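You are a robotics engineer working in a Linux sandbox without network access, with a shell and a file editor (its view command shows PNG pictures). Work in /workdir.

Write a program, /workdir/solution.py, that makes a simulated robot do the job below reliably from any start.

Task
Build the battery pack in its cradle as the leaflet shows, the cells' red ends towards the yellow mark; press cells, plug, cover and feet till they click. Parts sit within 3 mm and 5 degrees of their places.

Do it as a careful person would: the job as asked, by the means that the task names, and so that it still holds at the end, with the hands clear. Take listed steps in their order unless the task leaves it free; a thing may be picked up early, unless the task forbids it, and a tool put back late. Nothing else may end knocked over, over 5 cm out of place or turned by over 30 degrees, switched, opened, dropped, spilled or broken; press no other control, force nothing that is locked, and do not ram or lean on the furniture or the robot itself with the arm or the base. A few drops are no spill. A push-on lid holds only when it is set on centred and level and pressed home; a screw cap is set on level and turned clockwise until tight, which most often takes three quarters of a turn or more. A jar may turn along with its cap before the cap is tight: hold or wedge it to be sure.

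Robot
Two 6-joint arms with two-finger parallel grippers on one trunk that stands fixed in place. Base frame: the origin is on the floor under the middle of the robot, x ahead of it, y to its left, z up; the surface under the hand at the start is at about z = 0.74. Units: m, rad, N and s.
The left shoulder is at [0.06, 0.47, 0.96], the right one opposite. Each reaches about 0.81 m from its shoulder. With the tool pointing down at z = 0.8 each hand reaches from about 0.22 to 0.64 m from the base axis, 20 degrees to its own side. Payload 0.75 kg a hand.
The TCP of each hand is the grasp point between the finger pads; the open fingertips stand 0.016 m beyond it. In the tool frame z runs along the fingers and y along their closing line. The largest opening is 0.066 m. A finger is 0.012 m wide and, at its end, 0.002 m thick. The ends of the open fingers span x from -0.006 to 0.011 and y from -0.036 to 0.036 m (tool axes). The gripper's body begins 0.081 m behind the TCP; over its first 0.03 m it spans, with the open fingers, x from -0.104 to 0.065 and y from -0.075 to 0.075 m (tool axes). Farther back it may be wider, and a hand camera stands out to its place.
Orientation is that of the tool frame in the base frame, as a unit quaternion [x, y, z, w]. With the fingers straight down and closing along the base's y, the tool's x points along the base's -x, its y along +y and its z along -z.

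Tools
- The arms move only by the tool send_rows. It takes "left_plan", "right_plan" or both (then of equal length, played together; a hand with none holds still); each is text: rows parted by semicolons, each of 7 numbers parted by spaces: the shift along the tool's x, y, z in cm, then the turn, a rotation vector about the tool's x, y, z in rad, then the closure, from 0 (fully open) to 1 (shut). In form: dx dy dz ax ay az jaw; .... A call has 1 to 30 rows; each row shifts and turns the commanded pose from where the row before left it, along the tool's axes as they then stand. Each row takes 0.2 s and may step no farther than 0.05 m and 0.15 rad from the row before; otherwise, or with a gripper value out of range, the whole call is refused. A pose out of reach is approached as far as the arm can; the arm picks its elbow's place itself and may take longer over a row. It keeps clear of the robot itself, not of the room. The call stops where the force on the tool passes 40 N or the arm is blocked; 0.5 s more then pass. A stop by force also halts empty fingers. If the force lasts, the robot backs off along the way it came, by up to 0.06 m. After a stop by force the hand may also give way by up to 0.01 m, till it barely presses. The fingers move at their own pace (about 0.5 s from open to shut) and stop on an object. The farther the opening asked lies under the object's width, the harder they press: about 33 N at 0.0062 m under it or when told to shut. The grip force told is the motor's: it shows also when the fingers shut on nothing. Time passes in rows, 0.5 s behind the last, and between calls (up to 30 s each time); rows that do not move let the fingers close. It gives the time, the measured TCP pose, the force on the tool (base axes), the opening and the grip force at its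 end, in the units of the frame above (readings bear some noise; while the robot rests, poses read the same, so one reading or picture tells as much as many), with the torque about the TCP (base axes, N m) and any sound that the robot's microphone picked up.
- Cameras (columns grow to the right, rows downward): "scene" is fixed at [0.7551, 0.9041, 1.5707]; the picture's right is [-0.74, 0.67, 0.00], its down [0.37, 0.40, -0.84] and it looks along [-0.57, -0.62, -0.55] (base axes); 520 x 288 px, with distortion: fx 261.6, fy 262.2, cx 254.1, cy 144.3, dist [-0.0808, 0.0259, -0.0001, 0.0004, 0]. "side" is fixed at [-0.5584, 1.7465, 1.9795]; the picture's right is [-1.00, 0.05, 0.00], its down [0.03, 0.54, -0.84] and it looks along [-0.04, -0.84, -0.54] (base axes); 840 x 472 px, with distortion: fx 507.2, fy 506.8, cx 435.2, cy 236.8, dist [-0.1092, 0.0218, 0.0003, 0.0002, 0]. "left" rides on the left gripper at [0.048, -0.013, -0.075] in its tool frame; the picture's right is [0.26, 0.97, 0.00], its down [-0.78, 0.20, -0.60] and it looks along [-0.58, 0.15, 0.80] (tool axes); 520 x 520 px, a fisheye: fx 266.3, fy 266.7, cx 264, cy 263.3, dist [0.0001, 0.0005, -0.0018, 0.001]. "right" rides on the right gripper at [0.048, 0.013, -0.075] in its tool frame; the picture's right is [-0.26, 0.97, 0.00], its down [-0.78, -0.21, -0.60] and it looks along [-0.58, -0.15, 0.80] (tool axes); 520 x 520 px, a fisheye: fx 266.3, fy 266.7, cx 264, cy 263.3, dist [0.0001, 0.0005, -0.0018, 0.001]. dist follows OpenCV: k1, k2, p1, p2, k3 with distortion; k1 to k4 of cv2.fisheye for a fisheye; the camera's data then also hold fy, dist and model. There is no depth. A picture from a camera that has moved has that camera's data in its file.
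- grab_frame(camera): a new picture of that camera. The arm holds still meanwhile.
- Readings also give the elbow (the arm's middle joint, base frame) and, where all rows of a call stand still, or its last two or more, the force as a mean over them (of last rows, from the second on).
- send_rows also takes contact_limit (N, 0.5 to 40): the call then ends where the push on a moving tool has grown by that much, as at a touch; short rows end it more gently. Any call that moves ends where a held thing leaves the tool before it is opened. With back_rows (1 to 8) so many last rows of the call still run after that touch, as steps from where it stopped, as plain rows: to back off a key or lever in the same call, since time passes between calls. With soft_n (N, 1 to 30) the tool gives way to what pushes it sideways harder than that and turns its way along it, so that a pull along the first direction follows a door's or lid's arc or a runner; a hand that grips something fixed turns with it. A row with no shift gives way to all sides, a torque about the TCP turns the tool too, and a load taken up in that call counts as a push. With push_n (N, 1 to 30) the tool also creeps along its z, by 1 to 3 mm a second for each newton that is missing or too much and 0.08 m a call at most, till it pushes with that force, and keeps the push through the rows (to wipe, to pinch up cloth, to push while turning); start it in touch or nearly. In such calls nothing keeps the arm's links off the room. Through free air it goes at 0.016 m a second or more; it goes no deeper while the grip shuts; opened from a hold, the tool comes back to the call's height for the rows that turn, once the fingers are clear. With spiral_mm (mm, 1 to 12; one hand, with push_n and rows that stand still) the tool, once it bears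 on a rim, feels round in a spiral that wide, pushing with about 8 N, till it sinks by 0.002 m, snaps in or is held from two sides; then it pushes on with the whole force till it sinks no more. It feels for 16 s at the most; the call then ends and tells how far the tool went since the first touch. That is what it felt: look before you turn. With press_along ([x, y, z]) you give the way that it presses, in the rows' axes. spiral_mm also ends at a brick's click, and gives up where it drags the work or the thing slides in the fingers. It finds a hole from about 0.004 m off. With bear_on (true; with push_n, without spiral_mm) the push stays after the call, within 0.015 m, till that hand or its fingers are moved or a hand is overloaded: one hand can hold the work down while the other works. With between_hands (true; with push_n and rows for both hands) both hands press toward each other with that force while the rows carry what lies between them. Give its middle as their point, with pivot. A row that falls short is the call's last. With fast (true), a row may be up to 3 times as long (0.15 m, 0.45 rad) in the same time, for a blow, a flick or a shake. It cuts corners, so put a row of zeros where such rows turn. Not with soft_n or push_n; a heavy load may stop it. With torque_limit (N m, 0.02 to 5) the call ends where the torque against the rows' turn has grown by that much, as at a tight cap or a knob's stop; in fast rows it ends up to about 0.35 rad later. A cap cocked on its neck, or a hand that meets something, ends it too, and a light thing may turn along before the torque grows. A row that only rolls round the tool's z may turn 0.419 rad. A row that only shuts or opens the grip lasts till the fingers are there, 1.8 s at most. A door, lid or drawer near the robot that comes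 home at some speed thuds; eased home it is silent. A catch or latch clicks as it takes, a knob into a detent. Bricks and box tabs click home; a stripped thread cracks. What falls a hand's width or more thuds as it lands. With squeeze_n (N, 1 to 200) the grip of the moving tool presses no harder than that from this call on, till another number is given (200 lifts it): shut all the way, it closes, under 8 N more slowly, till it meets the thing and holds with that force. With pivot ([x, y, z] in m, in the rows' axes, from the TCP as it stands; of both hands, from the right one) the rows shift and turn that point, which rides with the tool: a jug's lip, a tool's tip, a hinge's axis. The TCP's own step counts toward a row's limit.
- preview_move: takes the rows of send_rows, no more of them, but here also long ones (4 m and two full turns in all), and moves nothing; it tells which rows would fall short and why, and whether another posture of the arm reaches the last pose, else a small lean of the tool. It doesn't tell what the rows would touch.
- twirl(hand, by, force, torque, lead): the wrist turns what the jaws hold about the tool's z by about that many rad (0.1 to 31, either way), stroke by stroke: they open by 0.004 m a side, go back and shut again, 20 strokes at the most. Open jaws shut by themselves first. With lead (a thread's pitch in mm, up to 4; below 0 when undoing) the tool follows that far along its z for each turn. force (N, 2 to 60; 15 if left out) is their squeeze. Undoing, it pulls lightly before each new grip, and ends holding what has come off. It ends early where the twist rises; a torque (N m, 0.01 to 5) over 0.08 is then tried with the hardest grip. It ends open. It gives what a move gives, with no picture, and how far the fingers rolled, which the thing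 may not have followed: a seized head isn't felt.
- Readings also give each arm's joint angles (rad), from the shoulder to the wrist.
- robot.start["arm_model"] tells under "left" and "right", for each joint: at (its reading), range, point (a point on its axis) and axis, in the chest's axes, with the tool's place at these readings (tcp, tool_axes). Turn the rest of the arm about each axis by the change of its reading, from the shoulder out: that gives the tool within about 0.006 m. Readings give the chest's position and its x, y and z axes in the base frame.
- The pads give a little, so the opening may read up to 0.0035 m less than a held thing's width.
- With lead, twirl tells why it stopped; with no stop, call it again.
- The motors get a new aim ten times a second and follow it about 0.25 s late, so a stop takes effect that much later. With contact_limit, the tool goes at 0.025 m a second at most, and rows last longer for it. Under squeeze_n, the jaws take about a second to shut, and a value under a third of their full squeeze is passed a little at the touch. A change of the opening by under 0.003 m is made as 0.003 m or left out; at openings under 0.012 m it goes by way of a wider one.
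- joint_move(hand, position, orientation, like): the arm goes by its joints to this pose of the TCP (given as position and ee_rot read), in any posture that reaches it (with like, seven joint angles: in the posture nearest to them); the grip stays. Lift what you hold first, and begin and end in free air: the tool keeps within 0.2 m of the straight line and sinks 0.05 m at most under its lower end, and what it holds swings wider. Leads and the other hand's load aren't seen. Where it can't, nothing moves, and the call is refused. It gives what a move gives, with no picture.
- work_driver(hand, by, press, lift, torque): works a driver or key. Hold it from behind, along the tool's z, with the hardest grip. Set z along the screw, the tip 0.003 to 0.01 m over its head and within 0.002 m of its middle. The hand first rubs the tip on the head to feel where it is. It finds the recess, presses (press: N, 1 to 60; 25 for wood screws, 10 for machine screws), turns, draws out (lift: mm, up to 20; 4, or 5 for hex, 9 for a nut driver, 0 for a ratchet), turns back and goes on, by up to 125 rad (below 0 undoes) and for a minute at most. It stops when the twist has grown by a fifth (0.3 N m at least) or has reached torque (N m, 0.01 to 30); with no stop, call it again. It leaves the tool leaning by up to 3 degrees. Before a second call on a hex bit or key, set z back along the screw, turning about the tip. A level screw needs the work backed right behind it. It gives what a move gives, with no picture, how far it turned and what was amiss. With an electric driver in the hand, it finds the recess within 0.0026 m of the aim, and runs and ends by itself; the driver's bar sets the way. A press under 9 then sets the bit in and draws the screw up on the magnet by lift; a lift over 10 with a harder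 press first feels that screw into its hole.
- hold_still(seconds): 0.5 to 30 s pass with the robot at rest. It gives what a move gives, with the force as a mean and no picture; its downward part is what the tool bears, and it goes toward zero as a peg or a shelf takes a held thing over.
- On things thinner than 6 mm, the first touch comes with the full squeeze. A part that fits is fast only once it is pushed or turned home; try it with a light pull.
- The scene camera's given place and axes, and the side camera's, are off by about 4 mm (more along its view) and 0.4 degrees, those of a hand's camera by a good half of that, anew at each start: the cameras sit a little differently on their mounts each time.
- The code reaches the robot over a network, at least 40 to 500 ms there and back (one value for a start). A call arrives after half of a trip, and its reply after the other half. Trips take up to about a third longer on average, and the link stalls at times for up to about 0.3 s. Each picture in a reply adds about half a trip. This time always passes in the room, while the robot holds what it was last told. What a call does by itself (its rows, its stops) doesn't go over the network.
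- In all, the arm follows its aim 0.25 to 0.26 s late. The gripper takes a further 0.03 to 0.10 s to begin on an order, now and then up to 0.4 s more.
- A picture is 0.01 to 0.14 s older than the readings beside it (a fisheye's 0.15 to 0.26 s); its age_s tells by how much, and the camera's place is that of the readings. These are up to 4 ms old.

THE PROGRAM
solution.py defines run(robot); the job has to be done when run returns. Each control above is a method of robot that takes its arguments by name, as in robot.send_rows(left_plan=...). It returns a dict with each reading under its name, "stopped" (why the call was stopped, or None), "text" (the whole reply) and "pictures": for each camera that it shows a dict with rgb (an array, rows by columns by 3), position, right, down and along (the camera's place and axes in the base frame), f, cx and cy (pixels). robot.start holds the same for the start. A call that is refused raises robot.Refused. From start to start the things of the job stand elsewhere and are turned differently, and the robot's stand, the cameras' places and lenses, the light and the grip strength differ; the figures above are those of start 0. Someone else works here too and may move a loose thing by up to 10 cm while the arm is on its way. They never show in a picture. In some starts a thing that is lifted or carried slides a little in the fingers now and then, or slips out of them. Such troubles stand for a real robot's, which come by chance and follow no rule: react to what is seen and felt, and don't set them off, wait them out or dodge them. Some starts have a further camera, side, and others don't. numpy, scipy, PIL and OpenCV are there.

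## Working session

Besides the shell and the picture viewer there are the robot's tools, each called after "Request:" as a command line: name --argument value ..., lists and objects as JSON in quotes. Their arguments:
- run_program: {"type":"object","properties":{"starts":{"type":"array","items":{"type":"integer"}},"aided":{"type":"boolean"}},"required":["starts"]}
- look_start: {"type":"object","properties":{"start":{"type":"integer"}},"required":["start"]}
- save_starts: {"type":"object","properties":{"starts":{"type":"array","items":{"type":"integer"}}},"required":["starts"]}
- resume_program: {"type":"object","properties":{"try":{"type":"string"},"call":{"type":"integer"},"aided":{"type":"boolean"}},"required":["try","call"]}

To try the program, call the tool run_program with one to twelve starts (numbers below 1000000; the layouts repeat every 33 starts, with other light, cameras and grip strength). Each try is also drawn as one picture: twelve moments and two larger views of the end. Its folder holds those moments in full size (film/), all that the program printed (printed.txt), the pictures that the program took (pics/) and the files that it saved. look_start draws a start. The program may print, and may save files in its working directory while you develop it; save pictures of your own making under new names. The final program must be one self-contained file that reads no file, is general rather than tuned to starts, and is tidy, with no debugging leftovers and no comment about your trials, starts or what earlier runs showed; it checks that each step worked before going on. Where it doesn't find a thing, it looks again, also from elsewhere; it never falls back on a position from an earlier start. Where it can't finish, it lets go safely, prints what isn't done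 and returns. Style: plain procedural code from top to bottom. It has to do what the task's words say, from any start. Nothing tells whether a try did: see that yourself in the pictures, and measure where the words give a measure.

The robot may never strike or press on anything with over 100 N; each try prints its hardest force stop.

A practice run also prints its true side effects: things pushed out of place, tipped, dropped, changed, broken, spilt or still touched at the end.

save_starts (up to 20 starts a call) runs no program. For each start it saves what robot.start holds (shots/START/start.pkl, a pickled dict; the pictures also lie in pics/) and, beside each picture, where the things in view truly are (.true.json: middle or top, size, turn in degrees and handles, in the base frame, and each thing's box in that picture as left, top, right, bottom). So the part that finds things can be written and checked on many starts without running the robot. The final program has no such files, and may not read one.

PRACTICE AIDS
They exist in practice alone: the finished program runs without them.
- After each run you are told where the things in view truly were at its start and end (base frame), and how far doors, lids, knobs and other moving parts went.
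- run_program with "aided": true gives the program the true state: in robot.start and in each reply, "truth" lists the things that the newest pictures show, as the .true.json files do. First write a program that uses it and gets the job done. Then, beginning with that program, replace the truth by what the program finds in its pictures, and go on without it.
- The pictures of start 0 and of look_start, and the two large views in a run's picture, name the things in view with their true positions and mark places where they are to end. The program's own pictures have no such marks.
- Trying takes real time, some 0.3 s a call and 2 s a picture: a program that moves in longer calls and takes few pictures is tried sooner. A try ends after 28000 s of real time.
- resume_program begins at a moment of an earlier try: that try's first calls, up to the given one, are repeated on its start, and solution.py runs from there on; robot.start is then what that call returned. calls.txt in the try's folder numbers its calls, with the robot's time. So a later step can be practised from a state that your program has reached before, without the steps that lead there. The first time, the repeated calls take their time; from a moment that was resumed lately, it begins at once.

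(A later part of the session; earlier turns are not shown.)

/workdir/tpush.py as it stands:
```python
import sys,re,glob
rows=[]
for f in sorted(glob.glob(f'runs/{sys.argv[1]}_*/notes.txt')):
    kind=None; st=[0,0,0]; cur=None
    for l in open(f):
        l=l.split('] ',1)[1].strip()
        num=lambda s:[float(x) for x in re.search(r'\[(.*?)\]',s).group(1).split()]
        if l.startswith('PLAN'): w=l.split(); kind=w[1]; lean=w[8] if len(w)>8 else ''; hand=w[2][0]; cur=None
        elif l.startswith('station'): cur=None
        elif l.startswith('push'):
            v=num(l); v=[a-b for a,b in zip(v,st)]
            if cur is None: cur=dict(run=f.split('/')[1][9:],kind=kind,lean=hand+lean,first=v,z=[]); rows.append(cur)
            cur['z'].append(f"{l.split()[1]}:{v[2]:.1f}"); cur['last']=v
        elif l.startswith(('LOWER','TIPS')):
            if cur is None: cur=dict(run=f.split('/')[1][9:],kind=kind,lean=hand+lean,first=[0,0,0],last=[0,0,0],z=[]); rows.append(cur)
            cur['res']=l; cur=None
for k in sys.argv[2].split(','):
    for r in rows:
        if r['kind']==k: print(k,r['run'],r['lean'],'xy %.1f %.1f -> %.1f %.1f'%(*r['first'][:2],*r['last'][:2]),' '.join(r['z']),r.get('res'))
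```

View /workdir/v/a.png

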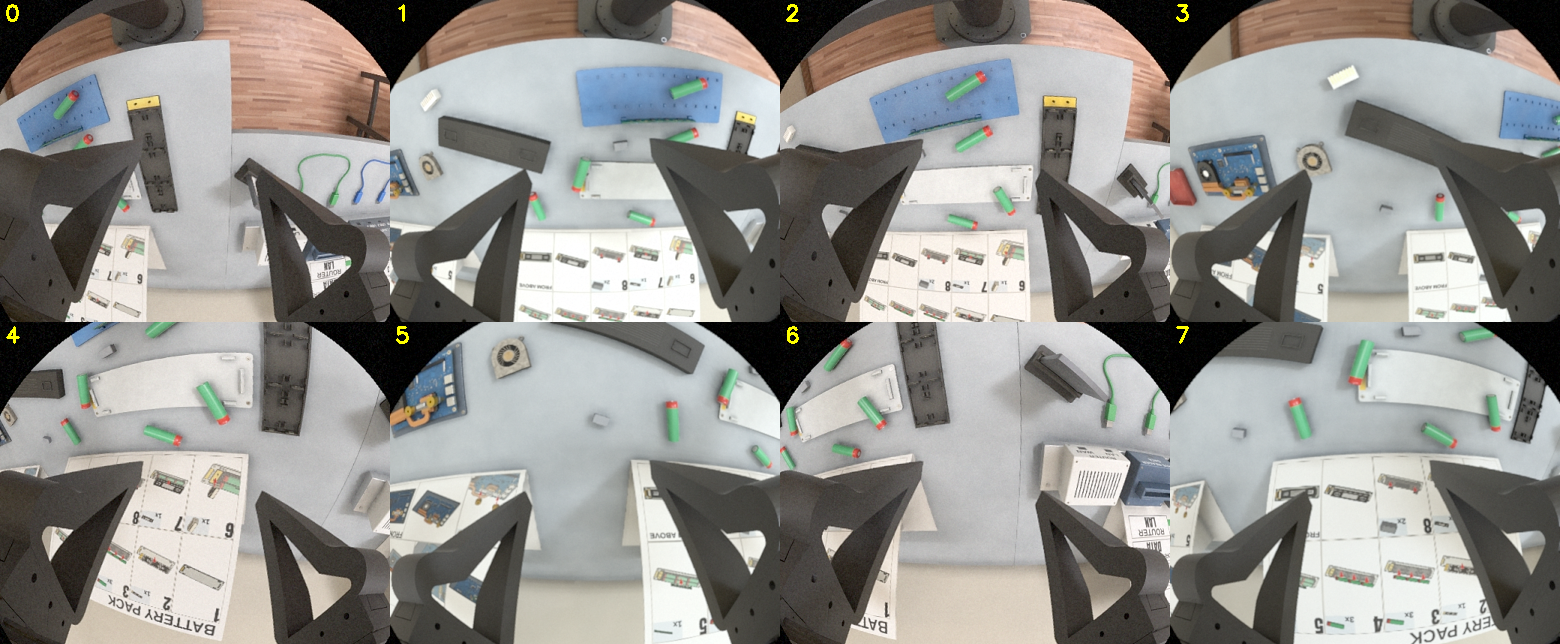

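```bash
cd /workdir && python3 tpush.py 024 shell,cell | grep " 23 " | cut -c1-200; grep -n "station\|STOP" runs/024_start23/notes.txt | cut -c1-150 | head -40; cat tcal.py
```

```text
shell 23 l6 xy 1.4 -0.4 -> 1.7 -0.5 3:2.7 8:2.5 spiral:1.8 3:2.0 8:2.3 LOWER False clicks 0
shell 23 l6 xy 0.8 1.3 -> 1.8 -0.2 3:2.2 8:1.9 spiral:7.1 3:1.3 8:1.2 LOWER True clicks 0
shell 23 l11 xy 1.0 0.7 -> 1.9 -0.0 3:2.3 8:2.0 spiral:3.2 3:-0.2 8:-0.4 LOWER True clicks 0
shell 23 l11 xy 0.6 0.0 -> 0.1 -1.6 3:3.8 8:3.0 spiral:4.6 3:2.0 8:1.9 LOWER True clicks 0
cell 23 l18 xy 0.5 0.2 -> 0.6 0.6 3:6.5 8:4.8 14:2.7 LOWER True clicks 1
cell 23 l9 xy 0.7 0.1 -> 1.6 1.1 3:6.6 8:6.1 14:5.9 20:5.8 spiral:10.7 3:3.8 8:2.8 14:-0.8 LOWER True clicks 1
cell 23 r7 xy 0.3 0.2 -> 1.9 -0.8 3:9.4 8:9.2 spiral:8.6 3:8.2 8:8.1 LOWER False clicks 0
cell 23 r7 xy 0.6 -1.3 -> -1.5 -2.0 3:8.7 8:8.8 spiral:8.0 3:8.0 8:8.0 LOWER False clicks 0
cell 23 r7 xy -1.2 0.9 -> -2.3 3.7 3:8.9 8:8.9 spiral:12.1 3:8.6 8:8.4 LOWER False clicks 0
cell 23 r7 xy -1.1 1.3 -> -2.3 3.6 3:9.3 8:9.0 spiral:8.9 3:8.2 8:8.1 LOWER False clicks 0
cell 23 r7 xy 285.5 -132.0 -> 285.5 -132.0 2.0:-7.1 None
cell 23 r7 xy -1.8 1.5 -> -3.1 0.3 3:9.2 8:8.8 spiral:6.1 3:2.7 8:2.3 14:2.0 20:2.1 LOWER False clicks 0
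cell 23 r7 xy 13.9 -12.8 -> 15.0 -15.8 3:11.2 8:11.0 spiral:10.8 3:9.0 8:8.9 LOWER False clicks 0
cell 23 r7 xy 20.9 -16.5 -> 19.2 -15.7 3:9.6 8:9.2 spiral:9.5 3:9.3 8:9.3 LOWER False clicks 0
cell 23 r7 xy 23.4 -20.5 -> 20.1 -15.8 3:12.3 8:11.9 spiral:9.6 3:9.6 8:9.4 LOWER False clicks 0
cell 23 r7 xy 285.2 -135.5 -> 285.2 -135.5 2.0:-9.5 None
cell 23 r7 xy -0.7 -1.5 -> -1.2 0.1 3:8.3 8:7.5 14:7.3 20:7.2 spiral:-1.9 LOWER True clicks 1
cell 23 r0 xy -1.0 -0.5 -> -0.4 -2.1 3:6.3 8:0.3 LOWER True clicks 1
cell 23 l18 xy 0.4 0.1 -> 1.6 -1.4 3:6.8 8:6.5 14:6.1 20:4.7 spiral:2.6 3:2.4 8:2.3 14:2.1 20:2.5 LOWER True clicks 0
cell 23 l18 xy 3.9 2.1 -> 15.4 -4.7 4:16.3 10:4.6 16:1.0 21:-1.9 4:5.5 10:-6.5 16:-7.5 21:-7.5 26:-7.5 4:-0.4 10:-6.5 16:-6.8 21:-6.7 26:-6.8 TIPS False
34:[169|26]  station [-0.2  0.5 -0.1  0.  -0.1 -0.5] play [0. 0. 0.] [(53, 0.71)]
37:[171|27]  station [ 0.3  0.1 -0.8 -0.  -0.3 -0.4] play [0. 0. 0.] [(60, 0.85)]
48:[204|28]  station [ 0.  -0.3  0.1  0.  -0.1 -0.2] play [0. 0. 0.] [(43, 0.62)]
51:[206|29]  station [ 0.5 -0.1 -0.5 -0.  -0.2 -0.5] play [0. 0. 0.] [(62, 0.86)]
61:[242|30]  station [-0.6  1.4  1.2  0.1  0.   0.1] play [0. 0. 0.] [(118, 0.67)]
73:[256|34]  station [0. 0. 0. 0. 0. 0.] play [0. 0. 0.] [(6, 0.55)]
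76:[258|35]  station [-0.3  1.2 -0.2  0.  -0.1 -0.2] play [0. 0. 0.] [(49, 0.82)]
86:[294|36]  station [-0.3  1.5  1.1  0.1 -0.   0.1] play [0. 0. 0.] [(114, 0.65)]
98:[313|40]  station [ 0.1  1.  -0.3  0.  -0.1 -0.3] play [0. 0. 0.] [(58, 0.88)]
101:[314|41]  station [-0.4  0.9 -0.7  0.  -0.2 -0.3] play [0. 0. 0.] [(52, 0.9)]
111:[350|42]  station [-0.2  1.3  1.5  0.1 -0.1  0. ] play [0. 0. 0.] [(122, 0.69)]
123:[366|46]  station [-0.1  1.5  0.9  0.  -0.1  0.3] play [-0.   0.5  0.2] [(52, 0.68), (82, 0.57)]
126:[368|47]  station [ 0.2  0.9  0.8  0.  -0.1  0.1] play [ 0.  -0.1  0.1] [(45, 0.66), (69, 0.6)]
133:[381|48]  station [ 0.5  3.2  0.8  0.  -0.1  0.3] play [0.  1.5 0.4] [(91, 0.64), (135, 0.52)]
145:[396|52]  station [ 0.  -1.4 -0.2 -0.  -0.  -0.3] play [ 0.  -0.2 -0. ] [(44, 0.75), (33, 0.46)]
148:[400|53]  station [ 0.  -1.3 -0.4 -0.  -0.  -0.1] play [0. 0. 0.] [(36, 0.68), (18, 0.28)]
162:[437|54]  station [ 0.1 -1.8 -0.3  0.  -0.  -0.4] play [ 0.1 -1.3 -0. ] [(57, 0.66), (63, 0.57)]
174:[460|58]  station [ 0.2  0.4  0.6 -0.  -0.1  0.1] play [-0.   0.3  0.1] [(61, 0.98), (46, 0.63)]
177:[463|59]  station [ 1.   0.2  0.5  0.  -0.1  0.2] play [-0.   0.1  0. ] [(59, 0.81), (42, 0.64)]
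188:[492|60]  station [ 0.   0.   1.  -0.  -0.1 -0.1] play [-0.  -0.4 -0.1] [(52, 0.96), (47, 0.75)]
191:[494|61]  station [-0.   0.1  0.7 -0.  -0.1 -0. ] play [-0. -0. -0.] [(51, 0.78), (42, 0.68)]
202:[528|62]  station [-0.  -0.   0.7 -0.  -0.1 -0.2] play [-0.  -0.1 -0.1] [(52, 0.95), (46, 0.74)]
205:[530|63]  station [-0.   0.2  0.6 -0.  -0.1 -0.2] play [-0.  -0.  -0.1] [(51, 0.82), (47, 0.76)]
216:[563|64]  station [ 0.   0.7  0.4 -0.  -0.1  0.1] play [-0.   0.5  0.1] [(51, 0.89), (43, 0.68)]
219:[565|65]  station [ 0.1  0.3  0.5 -0.  -0.   0.1] play [-0.  0.  0.] [(49, 0.75), (41, 0.67)]
242:[626|71]  station [-0.2  0.5  0.6 -0.  -0.   0.1] play [-0.   0.3  0.1] [(60, 1.0), (50, 0.7)]
245:[628|72]  station [-0.4  0.1  0.6 -0.  -0.  -0. ] play [-0.  -0.1  0. ] [(70, 0.97), (45, 0.69)]
259:[654|73]  station [-0.1  0.7  0.9 -0.  -0.1  0.1] play [-0.1  0.4  0.1] [(71, 1.0), (65, 1.0)]
262:[661|74]  station [-0.1 -0.1  0.9 -0.  -0.1 -0. ] play [-0.  0.  0.] [(48, 1.0), (61, 1.0)]
273:[698|75]  station [-0.3 -0.2  1.   0.  -0.1  0.2] play [-0.  -0.2  0.1] [(49, 1.0), (72, 0.97)]
276:[706|76]  station [-0.4 -0.1  1.   0.  -0.1  0.1] play [-0.  -0.1  0.1] [(49, 1.0), (75, 0.95)]
287:[744|77]  station [ 0.7 -0.5  0.2 -0.  -0.   0.1] play [ 0. -0.  0.] [(26, 0.52), (43, 0.54)]
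290:[753|78]  station [-0.6 -0.1  1.2  0.  -0.1  0. ] play [-0. -0.  0.] [(48, 1.0), (69, 0.95)]
313:[823|84]  station [-0.1 -0.1  0.7 -0.  -0.1 -0.1] play [ 0. -0.  0.] [(61, 1.0), (73, 1.0)]
316:[825|85]  station [ 0.1  0.   0.4 -0.  -0.1 -0.1] play [-0.  -0.  -0.1] [(72, 0.99), (65, 1.0)]
328:[854|86]  station [ 0.   0.7  0.7 -0.  -0.1 -0.2] play [ 0.1  0.5 -0.1] [(116, 1.0), (140, 1.0)]
340:[872|90]  station [-0.2  0.2  0.5  0.  -0.   0. ] play [0.  0.  0.1] [(59, 1.0), (51, 1.0)]
343:[873|91]  station [-0.4  0.1  1.   0.  -0.  -0.1] play [ 0.  -0.1 -0. ] [(69, 1.0), (50, 1.0)]
349:[886|92]  station [ 0.3 -0.6  0.7  0.  -0.  -0.2] play [ 0.3 -0.8 -0.1] [(107, 1.0), (115, 1.0)]
361:[910|96]  station [0. 0. 0. 0. 0. 0.] play [0. 0. 0.] [(22, 0.27), (8, 0.15)]
"""./py tcal.py run : replays the calibration"""
from off import *
import sys
def replay_cal(run, verbose=True):
    d=load_run(run); P=d['pics']
    n=next(i for i,p in enumerate(P+[dict(things=1)]) if p.get('things'))
    P=P[:n]
    for i,p in enumerate(P): p['index']=i
    S.clear(); S.update(sightings=[],failed=[],cradle=lying(0,0,CRADLE_TOP,0))
    for key in ('offsets','mount'): S[key]={h:np.zeros(6) for h in HANDS}
    rest=P[8:]
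    lib.swoop=lambda *a:None
    def look(hand):
        i=next((i for i,p in enumerate(rest) if p['hand']==hand),None)
        return rest.pop(i) if i is not None else [p for p in P if p['hand']==hand][-1]
    lib.look=look
    if not hasattr(lib,'_nc'): lib._nc=lib.note_cradle
    def nc(picture,result):
        ok=lib._nc(picture,result)
        if verbose: print(' pic',picture['index'],picture['hand'],ok,result['count'],round(result['share'],2),(result['pose'][:3,3]*1000).round(1) if 'pose' in result else '', (S['cradle'][:3,3]*1000).round(1))
        return ok
    lib.note_cradle=nc
    ok=lib.find_cradle(P[:8]); lib.refine_calibration()
    res=[]
    for hand,q,seen,info in S['sightings']:
        if q is not None:
            m=untwist(inv(forward(hand,q+S['offsets'][hand])[0]@mount(hand)@seen)@S['cradle']); res.append(f"{hand[0]}{m@info@m:.0f}")
    print(run,ok,(S['cradle'][:3,3]*1000).round(1),round(yaw_of(S['cradle'])/DEG,2),' '.join(res))
    if verbose:
        for h in HANDS: print(h,S['offsets'][h]/DEG,S['mount'][h]*[1000,1000,1000,57,57,57])
    return d,P
if __name__=='__main__':
    for r in sys.argv[1:]: replay_cal(r,len(sys.argv)<3)
```

```bash
cd /workdir && wc -l src/*.py && cat src/a_base.py
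```

```text
  318 src/a_base.py
  276 src/b_see.py
  129 src/c_shapes.py
  178 src/d_calib.py
  235 src/e_find.py
  260 src/f_plan.py
  359 src/g_act.py
   74 src/z_run.py
 1829 total
"""Builds the battery pack: shell, six cells, board, plug, cover and two feet, in the leaflet's order.

The arms calibrate themselves on the cradle. Every part is then found in the hand cameras, measured
again in the fingers, brought over its seat, pressed home and checked in a last picture.
Poses are 4 x 4 matrices; lengths are in metres unless a name or comment says otherwise.
"""
import cv2
import numpy as np
from scipy.spatial.transform import Rotation

HANDS = ('left', 'right')
SIDE = {'left': 1, 'right': -1}
OTHER = {'left': 'right', 'right': 'left'}
MM = 0.001
DEG = np.pi / 180
TABLE = 0.74
WIDEST = 0.066

S = {}  # everything that the program knows; filled by run()


# ---------------------------------------------------------------- poses

def rx(a):
    return np.array([[1, 0, 0], [0, np.cos(a), -np.sin(a)], [0, np.sin(a), np.cos(a)]])


def ry(a):
    return np.array([[np.cos(a), 0, np.sin(a)], [0, 1, 0], [-np.sin(a), 0, np.cos(a)]])


def rz(a):
    return np.array([[np.cos(a), -np.sin(a), 0], [np.sin(a), np.cos(a), 0], [0, 0, 1]])


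def rot(vector):
    return cv2.Rodrigues(np.array(vector, float))[0]


def rotvec(R):
    return Rotation.from_matrix(R).as_rotvec()


def pose(R=np.eye(3), p=(0, 0, 0)):
    M = np.eye(4)
    M[:3, :3], M[:3, 3] = R, p
    return M


def shift(x=0.0, y=0.0, z=0.0):
    return pose(p=(x, y, z))


def inv(M):
    return pose(M[:3, :3].T, -M[:3, :3].T @ M[:3, 3])


def apply(M, points):
    return np.asarray(points, float) @ M[:3, :3].T + M[:3, 3]


def twist(x):
    return pose(rot(x[3:]), x[:3])


def untwist(M):
    return np.r_[M[:3, 3], rotvec(M[:3, :3])]


def yaw_of(M):
    return np.arctan2(M[1, 0], M[0, 0])


def wrap(a):
    return (a + np.pi) % (2 * np.pi) - np.pi


def unit(v):
    return v / (np.linalg.norm(v, axis=-1, keepdims=True) + 1e-12)


def orthonormal(R):
    u, _, v = np.linalg.svd(R)
    return u @ v


def lying(x, y, z, yaw):
    return pose(rz(yaw), (x, y, z))


# ---------------------------------------------------------------- the arms

DOWN = np.diag([-1.0, 1.0, -1.0])
FLANGE = ry(-np.pi / 2) @ DOWN
UPPER_ARM, ELBOW_BEND, FOREARM, HAND_LENGTH = 0.30585, 0.19595, 0.3, 0.1998
REACH = 0.602  # shoulder to wrist, with the elbow still a little bent
SHOULDER_STOP = 1.22
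# Friction holds a joint while its aim leads it by something between these two angles.
BAND = np.array([[-2.7, -46, -12, -2.7, -6, -3], [2.7, -5, 2.5, 2.7, 1, 3]]) * 1e-3
SAG = np.array([-0.08, -0.035])  # how these change for the shoulder, per m that the wrist is farther out than 0.5 m
STIFFNESS = np.array([80.0, 210.0, 260.0, 60.0, 80.0, 30.0])  # N m per rad


def shoulder(hand):
    return np.array([0.06, 0.47 * SIDE[hand], 0.96])


def forward(hand, q):
    """Tool pose and Jacobian at the six joint angles q."""
    base = shoulder(hand)
    A = rz(q[0])
    elbow = base + (A @ ry(q[1] + ELBOW_BEND))[:, 2] * UPPER_ARM
    B = A @ ry(q[1] + q[2] - np.pi / 2)
    wrist = elbow + B[:, 0] * FOREARM
    C = B @ rx(q[3])
    D = C @ ry(q[4])
    R = D @ rx(q[5]) @ FLANGE
    p = wrist + R[:, 2] * HAND_LENGTH
    axes = np.array([A[:, 2], A[:, 1], A[:, 1], B[:, 0], C[:, 1], D[:, 0]])
    arms = p - np.array([base, base, elbow, wrist, wrist, wrist])
    return pose(R, p), np.hstack([np.cross(axes, arms), axes]).T


def wrist_of(hand, poses):
    return poses[..., :3, 3] - poses[..., :3, 2] * HAND_LENGTH - shoulder(hand)


def joints(hand, M):
    """Joint angles for a tool pose, with the elbow up."""
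    w = wrist_of(hand, M)
    bend = np.arccos(np.clip((w @ w - UPPER_ARM ** 2 - FOREARM ** 2) / (2 * UPPER_ARM * FOREARM), -1, 1))
    lean = np.arctan2(np.hypot(w[0], w[1]), w[2])
    lean -= np.arctan2(FOREARM * np.sin(bend), UPPER_ARM + FOREARM * np.cos(bend))
    q = [np.arctan2(w[1], w[0]), lean - ELBOW_BEND, bend + ELBOW_BEND]
    W = (rz(q[0]) @ ry(q[1] + q[2] - np.pi / 2)).T @ M[:3, :3] @ FLANGE.T
    return np.array(q + [np.arctan2(W[1, 0], -W[2, 0]), np.arccos(np.clip(W[0, 0], -1, 1)),
                         np.arctan2(W[0, 1], W[0, 2])])


def read_pose(hand):
    reading = S['reading']
    return pose(Rotation.from_quat(reading[hand + '_ee_rot']).as_matrix(), reading[hand + '_position'])


def true_pose(hand, as_read):
    return forward(hand, joints(hand, as_read) + S['offsets'][hand])[0]


def tool(hand):
    """Where the tool truly is."""
    return true_pose(hand, read_pose(hand))


def opening(hand):
    return S['reading'][hand + '_gripper_width']


def slack(hand, poses):
    """How much farther out the wrist could go before the arm is stretched or the shoulder nears its stop."""
    x, y, z = np.moveaxis(wrist_of(hand, poses), -1, 0)
    lean = SHOULDER_STOP - 0.02 + ELBOW_BEND + S['offsets'][hand][1]
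    drop = np.clip(UPPER_ARM * np.cos(lean) - z, 0, FOREARM)
    return np.minimum(np.sqrt(np.maximum(REACH ** 2 - z ** 2, 0.01)),
                      UPPER_ARM * np.sin(lean) + np.sqrt(FOREARM ** 2 - drop ** 2)) - np.hypot(x, y)


def in_reach(hand, M):
    q = joints(hand, M)
    return slack(hand, M) > 0.017 and abs(q[3]) < 1.3 and 0.3 < q[4] < 2.1 and abs(q[5]) < 2.88 and q[2] < 2.6


def pulled_in(hand, M, margin=0.002):
    """The pose, drawn towards the shoulder as far as is needed to leave that much slack."""
    return shift(*unit(wrist_of(hand, M)[:2]) * min(slack(hand, M) - margin, 0)) @ M


def read_joints(hand):
    return joints(hand, read_pose(hand))


def send(paths, **options):
    """Plays the aims in paths (hand: list of poses); returns the last reply."""
    steps = {}
    for hand, path in paths.items():
        steps[hand] = []
        for aim in path:
            step = untwist(inv(S['aim'][hand]) @ aim)
            count = int(max(np.linalg.norm(step[:3]) / 0.049, np.linalg.norm(step[3:]) / 0.147)) + 1
            parts = [twist(step * i / count) for i in range(count + 1)]
            steps[hand] += [untwist(inv(a) @ b) for a, b in zip(parts, parts[1:])]
            S['aim'][hand] = aim
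    count = max(len(rows) for rows in steps.values())
    heard = ''
    for first in range(0, count, 30):
        plans = {}
        for hand, rows in steps.items():
            rows = (rows + [np.zeros(6)] * (count - len(rows)))[first:first + 30]
            plans[hand + '_plan'] = '; '.join(
                ' '.join('%.5f' % v for v in [*row[:3] * 100, *row[3:], 1 - S['jaw'][hand] / WIDEST]) for row in rows)
        reply = S['robot'].send_rows(**plans, **options)
        S['reading'].update(reply)
        S['clicks'] += sum(line.count('snap') + line.count('click') for line in reply['text'].split('\n') if line.startswith('heard'))
        if reply['stopped']:
            S['slipped'] |= 'left the tool' in reply['stopped']
            S['aim'].update({hand: read_pose(hand) for hand in paths})
            break
    return reply


def route(hand, start, end, pace):
    """Poses from start to end along a line, turning the way that the wrist's roll allows."""
    turn = joints(hand, end) - joints(hand, start)
    spin = Rotation.from_matrix(end[:3, :3] @ start[:3, :3].T).as_quat()
    spin = turn[0] - turn[5] + wrap(2 * np.arctan2(spin[2], spin[3]) - turn[0] + turn[5])
    tilt = rotvec(start[:3, :3].T @ rz(-spin) @ end[:3, :3])
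    line = end[:3, 3] - start[:3, 3]
    count = int(max(np.linalg.norm(line) / pace, (abs(spin) + np.linalg.norm(tilt)) / 0.13)) + 1
    margin = np.clip(min(slack(hand, start), slack(hand, end)), -0.001, 0.006)
    return [pulled_in(hand, pose(rz(spin * t) @ start[:3, :3] @ rot(tilt * t), start[:3, 3] + line * t), margin)
            for t in np.arange(1, count + 1) / count]


def band_at(hand, q):
    band = S['band'][hand].copy()
    band[:, 1] += SAG * (UPPER_ARM * np.sin(q[1] + ELBOW_BEND) + FOREARM * np.sin(q[1] + q[2]) - 0.5)
    return band


def aim_for(hand, q, lead):
    """The aim under which the joints come to rest at q; lead is 1 for a rising joint, -1 for a falling one."""
    low, high = band_at(hand, q)
    q = q + (low + high) / 2 + lead * (high - low) / 2
    q[1], q[2] = min(q[1], SHOULDER_STOP - 0.008), max(q[2], ELBOW_BEND + 0.1)
    return forward(hand, q)[0]


def aims(hand, targets, pace):
    """The aims that bring the tool through the true poses in targets, with friction allowed for."""
    now, here = read_joints(hand), tool(hand)
    low, high = band_at(hand, now)
    lead = np.clip((2 * (joints(hand, S['aim'][hand]) - now) - low - high) / (high - low), -1, 1)
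    path = []
    for target in targets:
        for M in route(hand, here, target, pace):
            goal = joints(hand, M) - S['offsets'][hand]
            before, lead = lead, np.clip(lead + (goal - now) / 0.0015, -1, 1)
            if abs(lead[1] - before[1]) > 0.7:
                path.append(aim_for(hand, now, lead))
            path.append(aim_for(hand, goal, lead))
            now, here = goal, M
    S['goal'][hand] = now, lead
    return path + path[-1:]


def learn_friction(hand):
    """Shifts the friction band by part of what the last move in free air has missed."""
    goal, lead = S['goal'][hand]
    miss = np.clip(goal - read_joints(hand), -0.015, 0.015)
    band = S['band'][hand] + 0.45 * miss
    band[:, 1] += 0.35 * miss[1] * lead[1] * np.array([-1, 1])
    S['band'][hand] = np.clip(band, BAND - 0.03, BAND + 0.03)
    S['band'][hand][0, 1] = min(S['band'][hand][0, 1], S['band'][hand][1, 1] - 0.02)


def move(hand, *targets, pace=0.035, free=True):
    """Moves the tool through the poses; tells whether it was not stopped. Free means that it should touch nothing."""
    if send({hand: aims(hand, targets, pace)})['stopped']:
        return False
    if free and np.linalg.norm((forward(hand, S['goal'][hand][0])[0] - read_pose(hand))[:3, 3]) > 0.022:
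        anchor(hand)
        return not send({hand: aims(hand, targets[-1:], pace)})['stopped']
    if free:
        learn_friction(hand)
    return True


def move_both(targets):
    if not send({hand: aims(hand, targets[hand], 0.035) for hand in HANDS})['stopped']:
        for hand in HANDS:
            learn_friction(hand)


def push(hand, force, rows=4, sink=0.0):
    """Bears on what lies under the tool with a force (base axes), rising over some rows."""
    q = read_joints(hand)
    J = forward(hand, q + S['offsets'][hand])[1]
    way = np.linalg.solve(J, np.r_[unit(np.array(force, float)), 0, 0, 0])
    load = J[:3].T @ force / STIFFNESS + way * sink
    path = [aim_for(hand, q + load * i / rows, np.tanh(way * 2)) for i in range(1, rows + 1)]
    return send({hand: path + path[-1:]})


def feel_round(hand):
    """Bears down and feels round in a spiral, till what the tool holds sinks in."""
    down = S['aim'][hand][:3, :3].T @ [0, 0, -1]
    send({hand: [S['aim'][hand]] * 2}, push_n=14, spiral_mm=3, press_along=down.tolist())
    anchor(hand)


def relax(hand):
    """Takes the load off the joints without moving them."""
    return send({hand: [aim_for(hand, read_joints(hand), np.zeros(6))]})


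def set_jaw(hand, width, **options):
    S['jaw'][hand] = float(np.clip(width, 0, WIDEST))
    return send({hand: [S['aim'][hand]] * 2}, **options)


def anchor(hand):
    """Gives the arm a known aim that holds it where it stands; an arm that falls short or seeks drops its aim."""
    M = aim_for(hand, read_joints(hand), np.zeros(6))
    try:
        S['reading'].update(S['robot'].joint_move(hand=hand, position=M[:3, 3].tolist(),
                                                  orientation=Rotation.from_matrix(M[:3, :3]).as_quat().tolist()))
        S['aim'][hand] = M
    except S['robot'].Refused:
        S['aim'][hand] = read_pose(hand)
```

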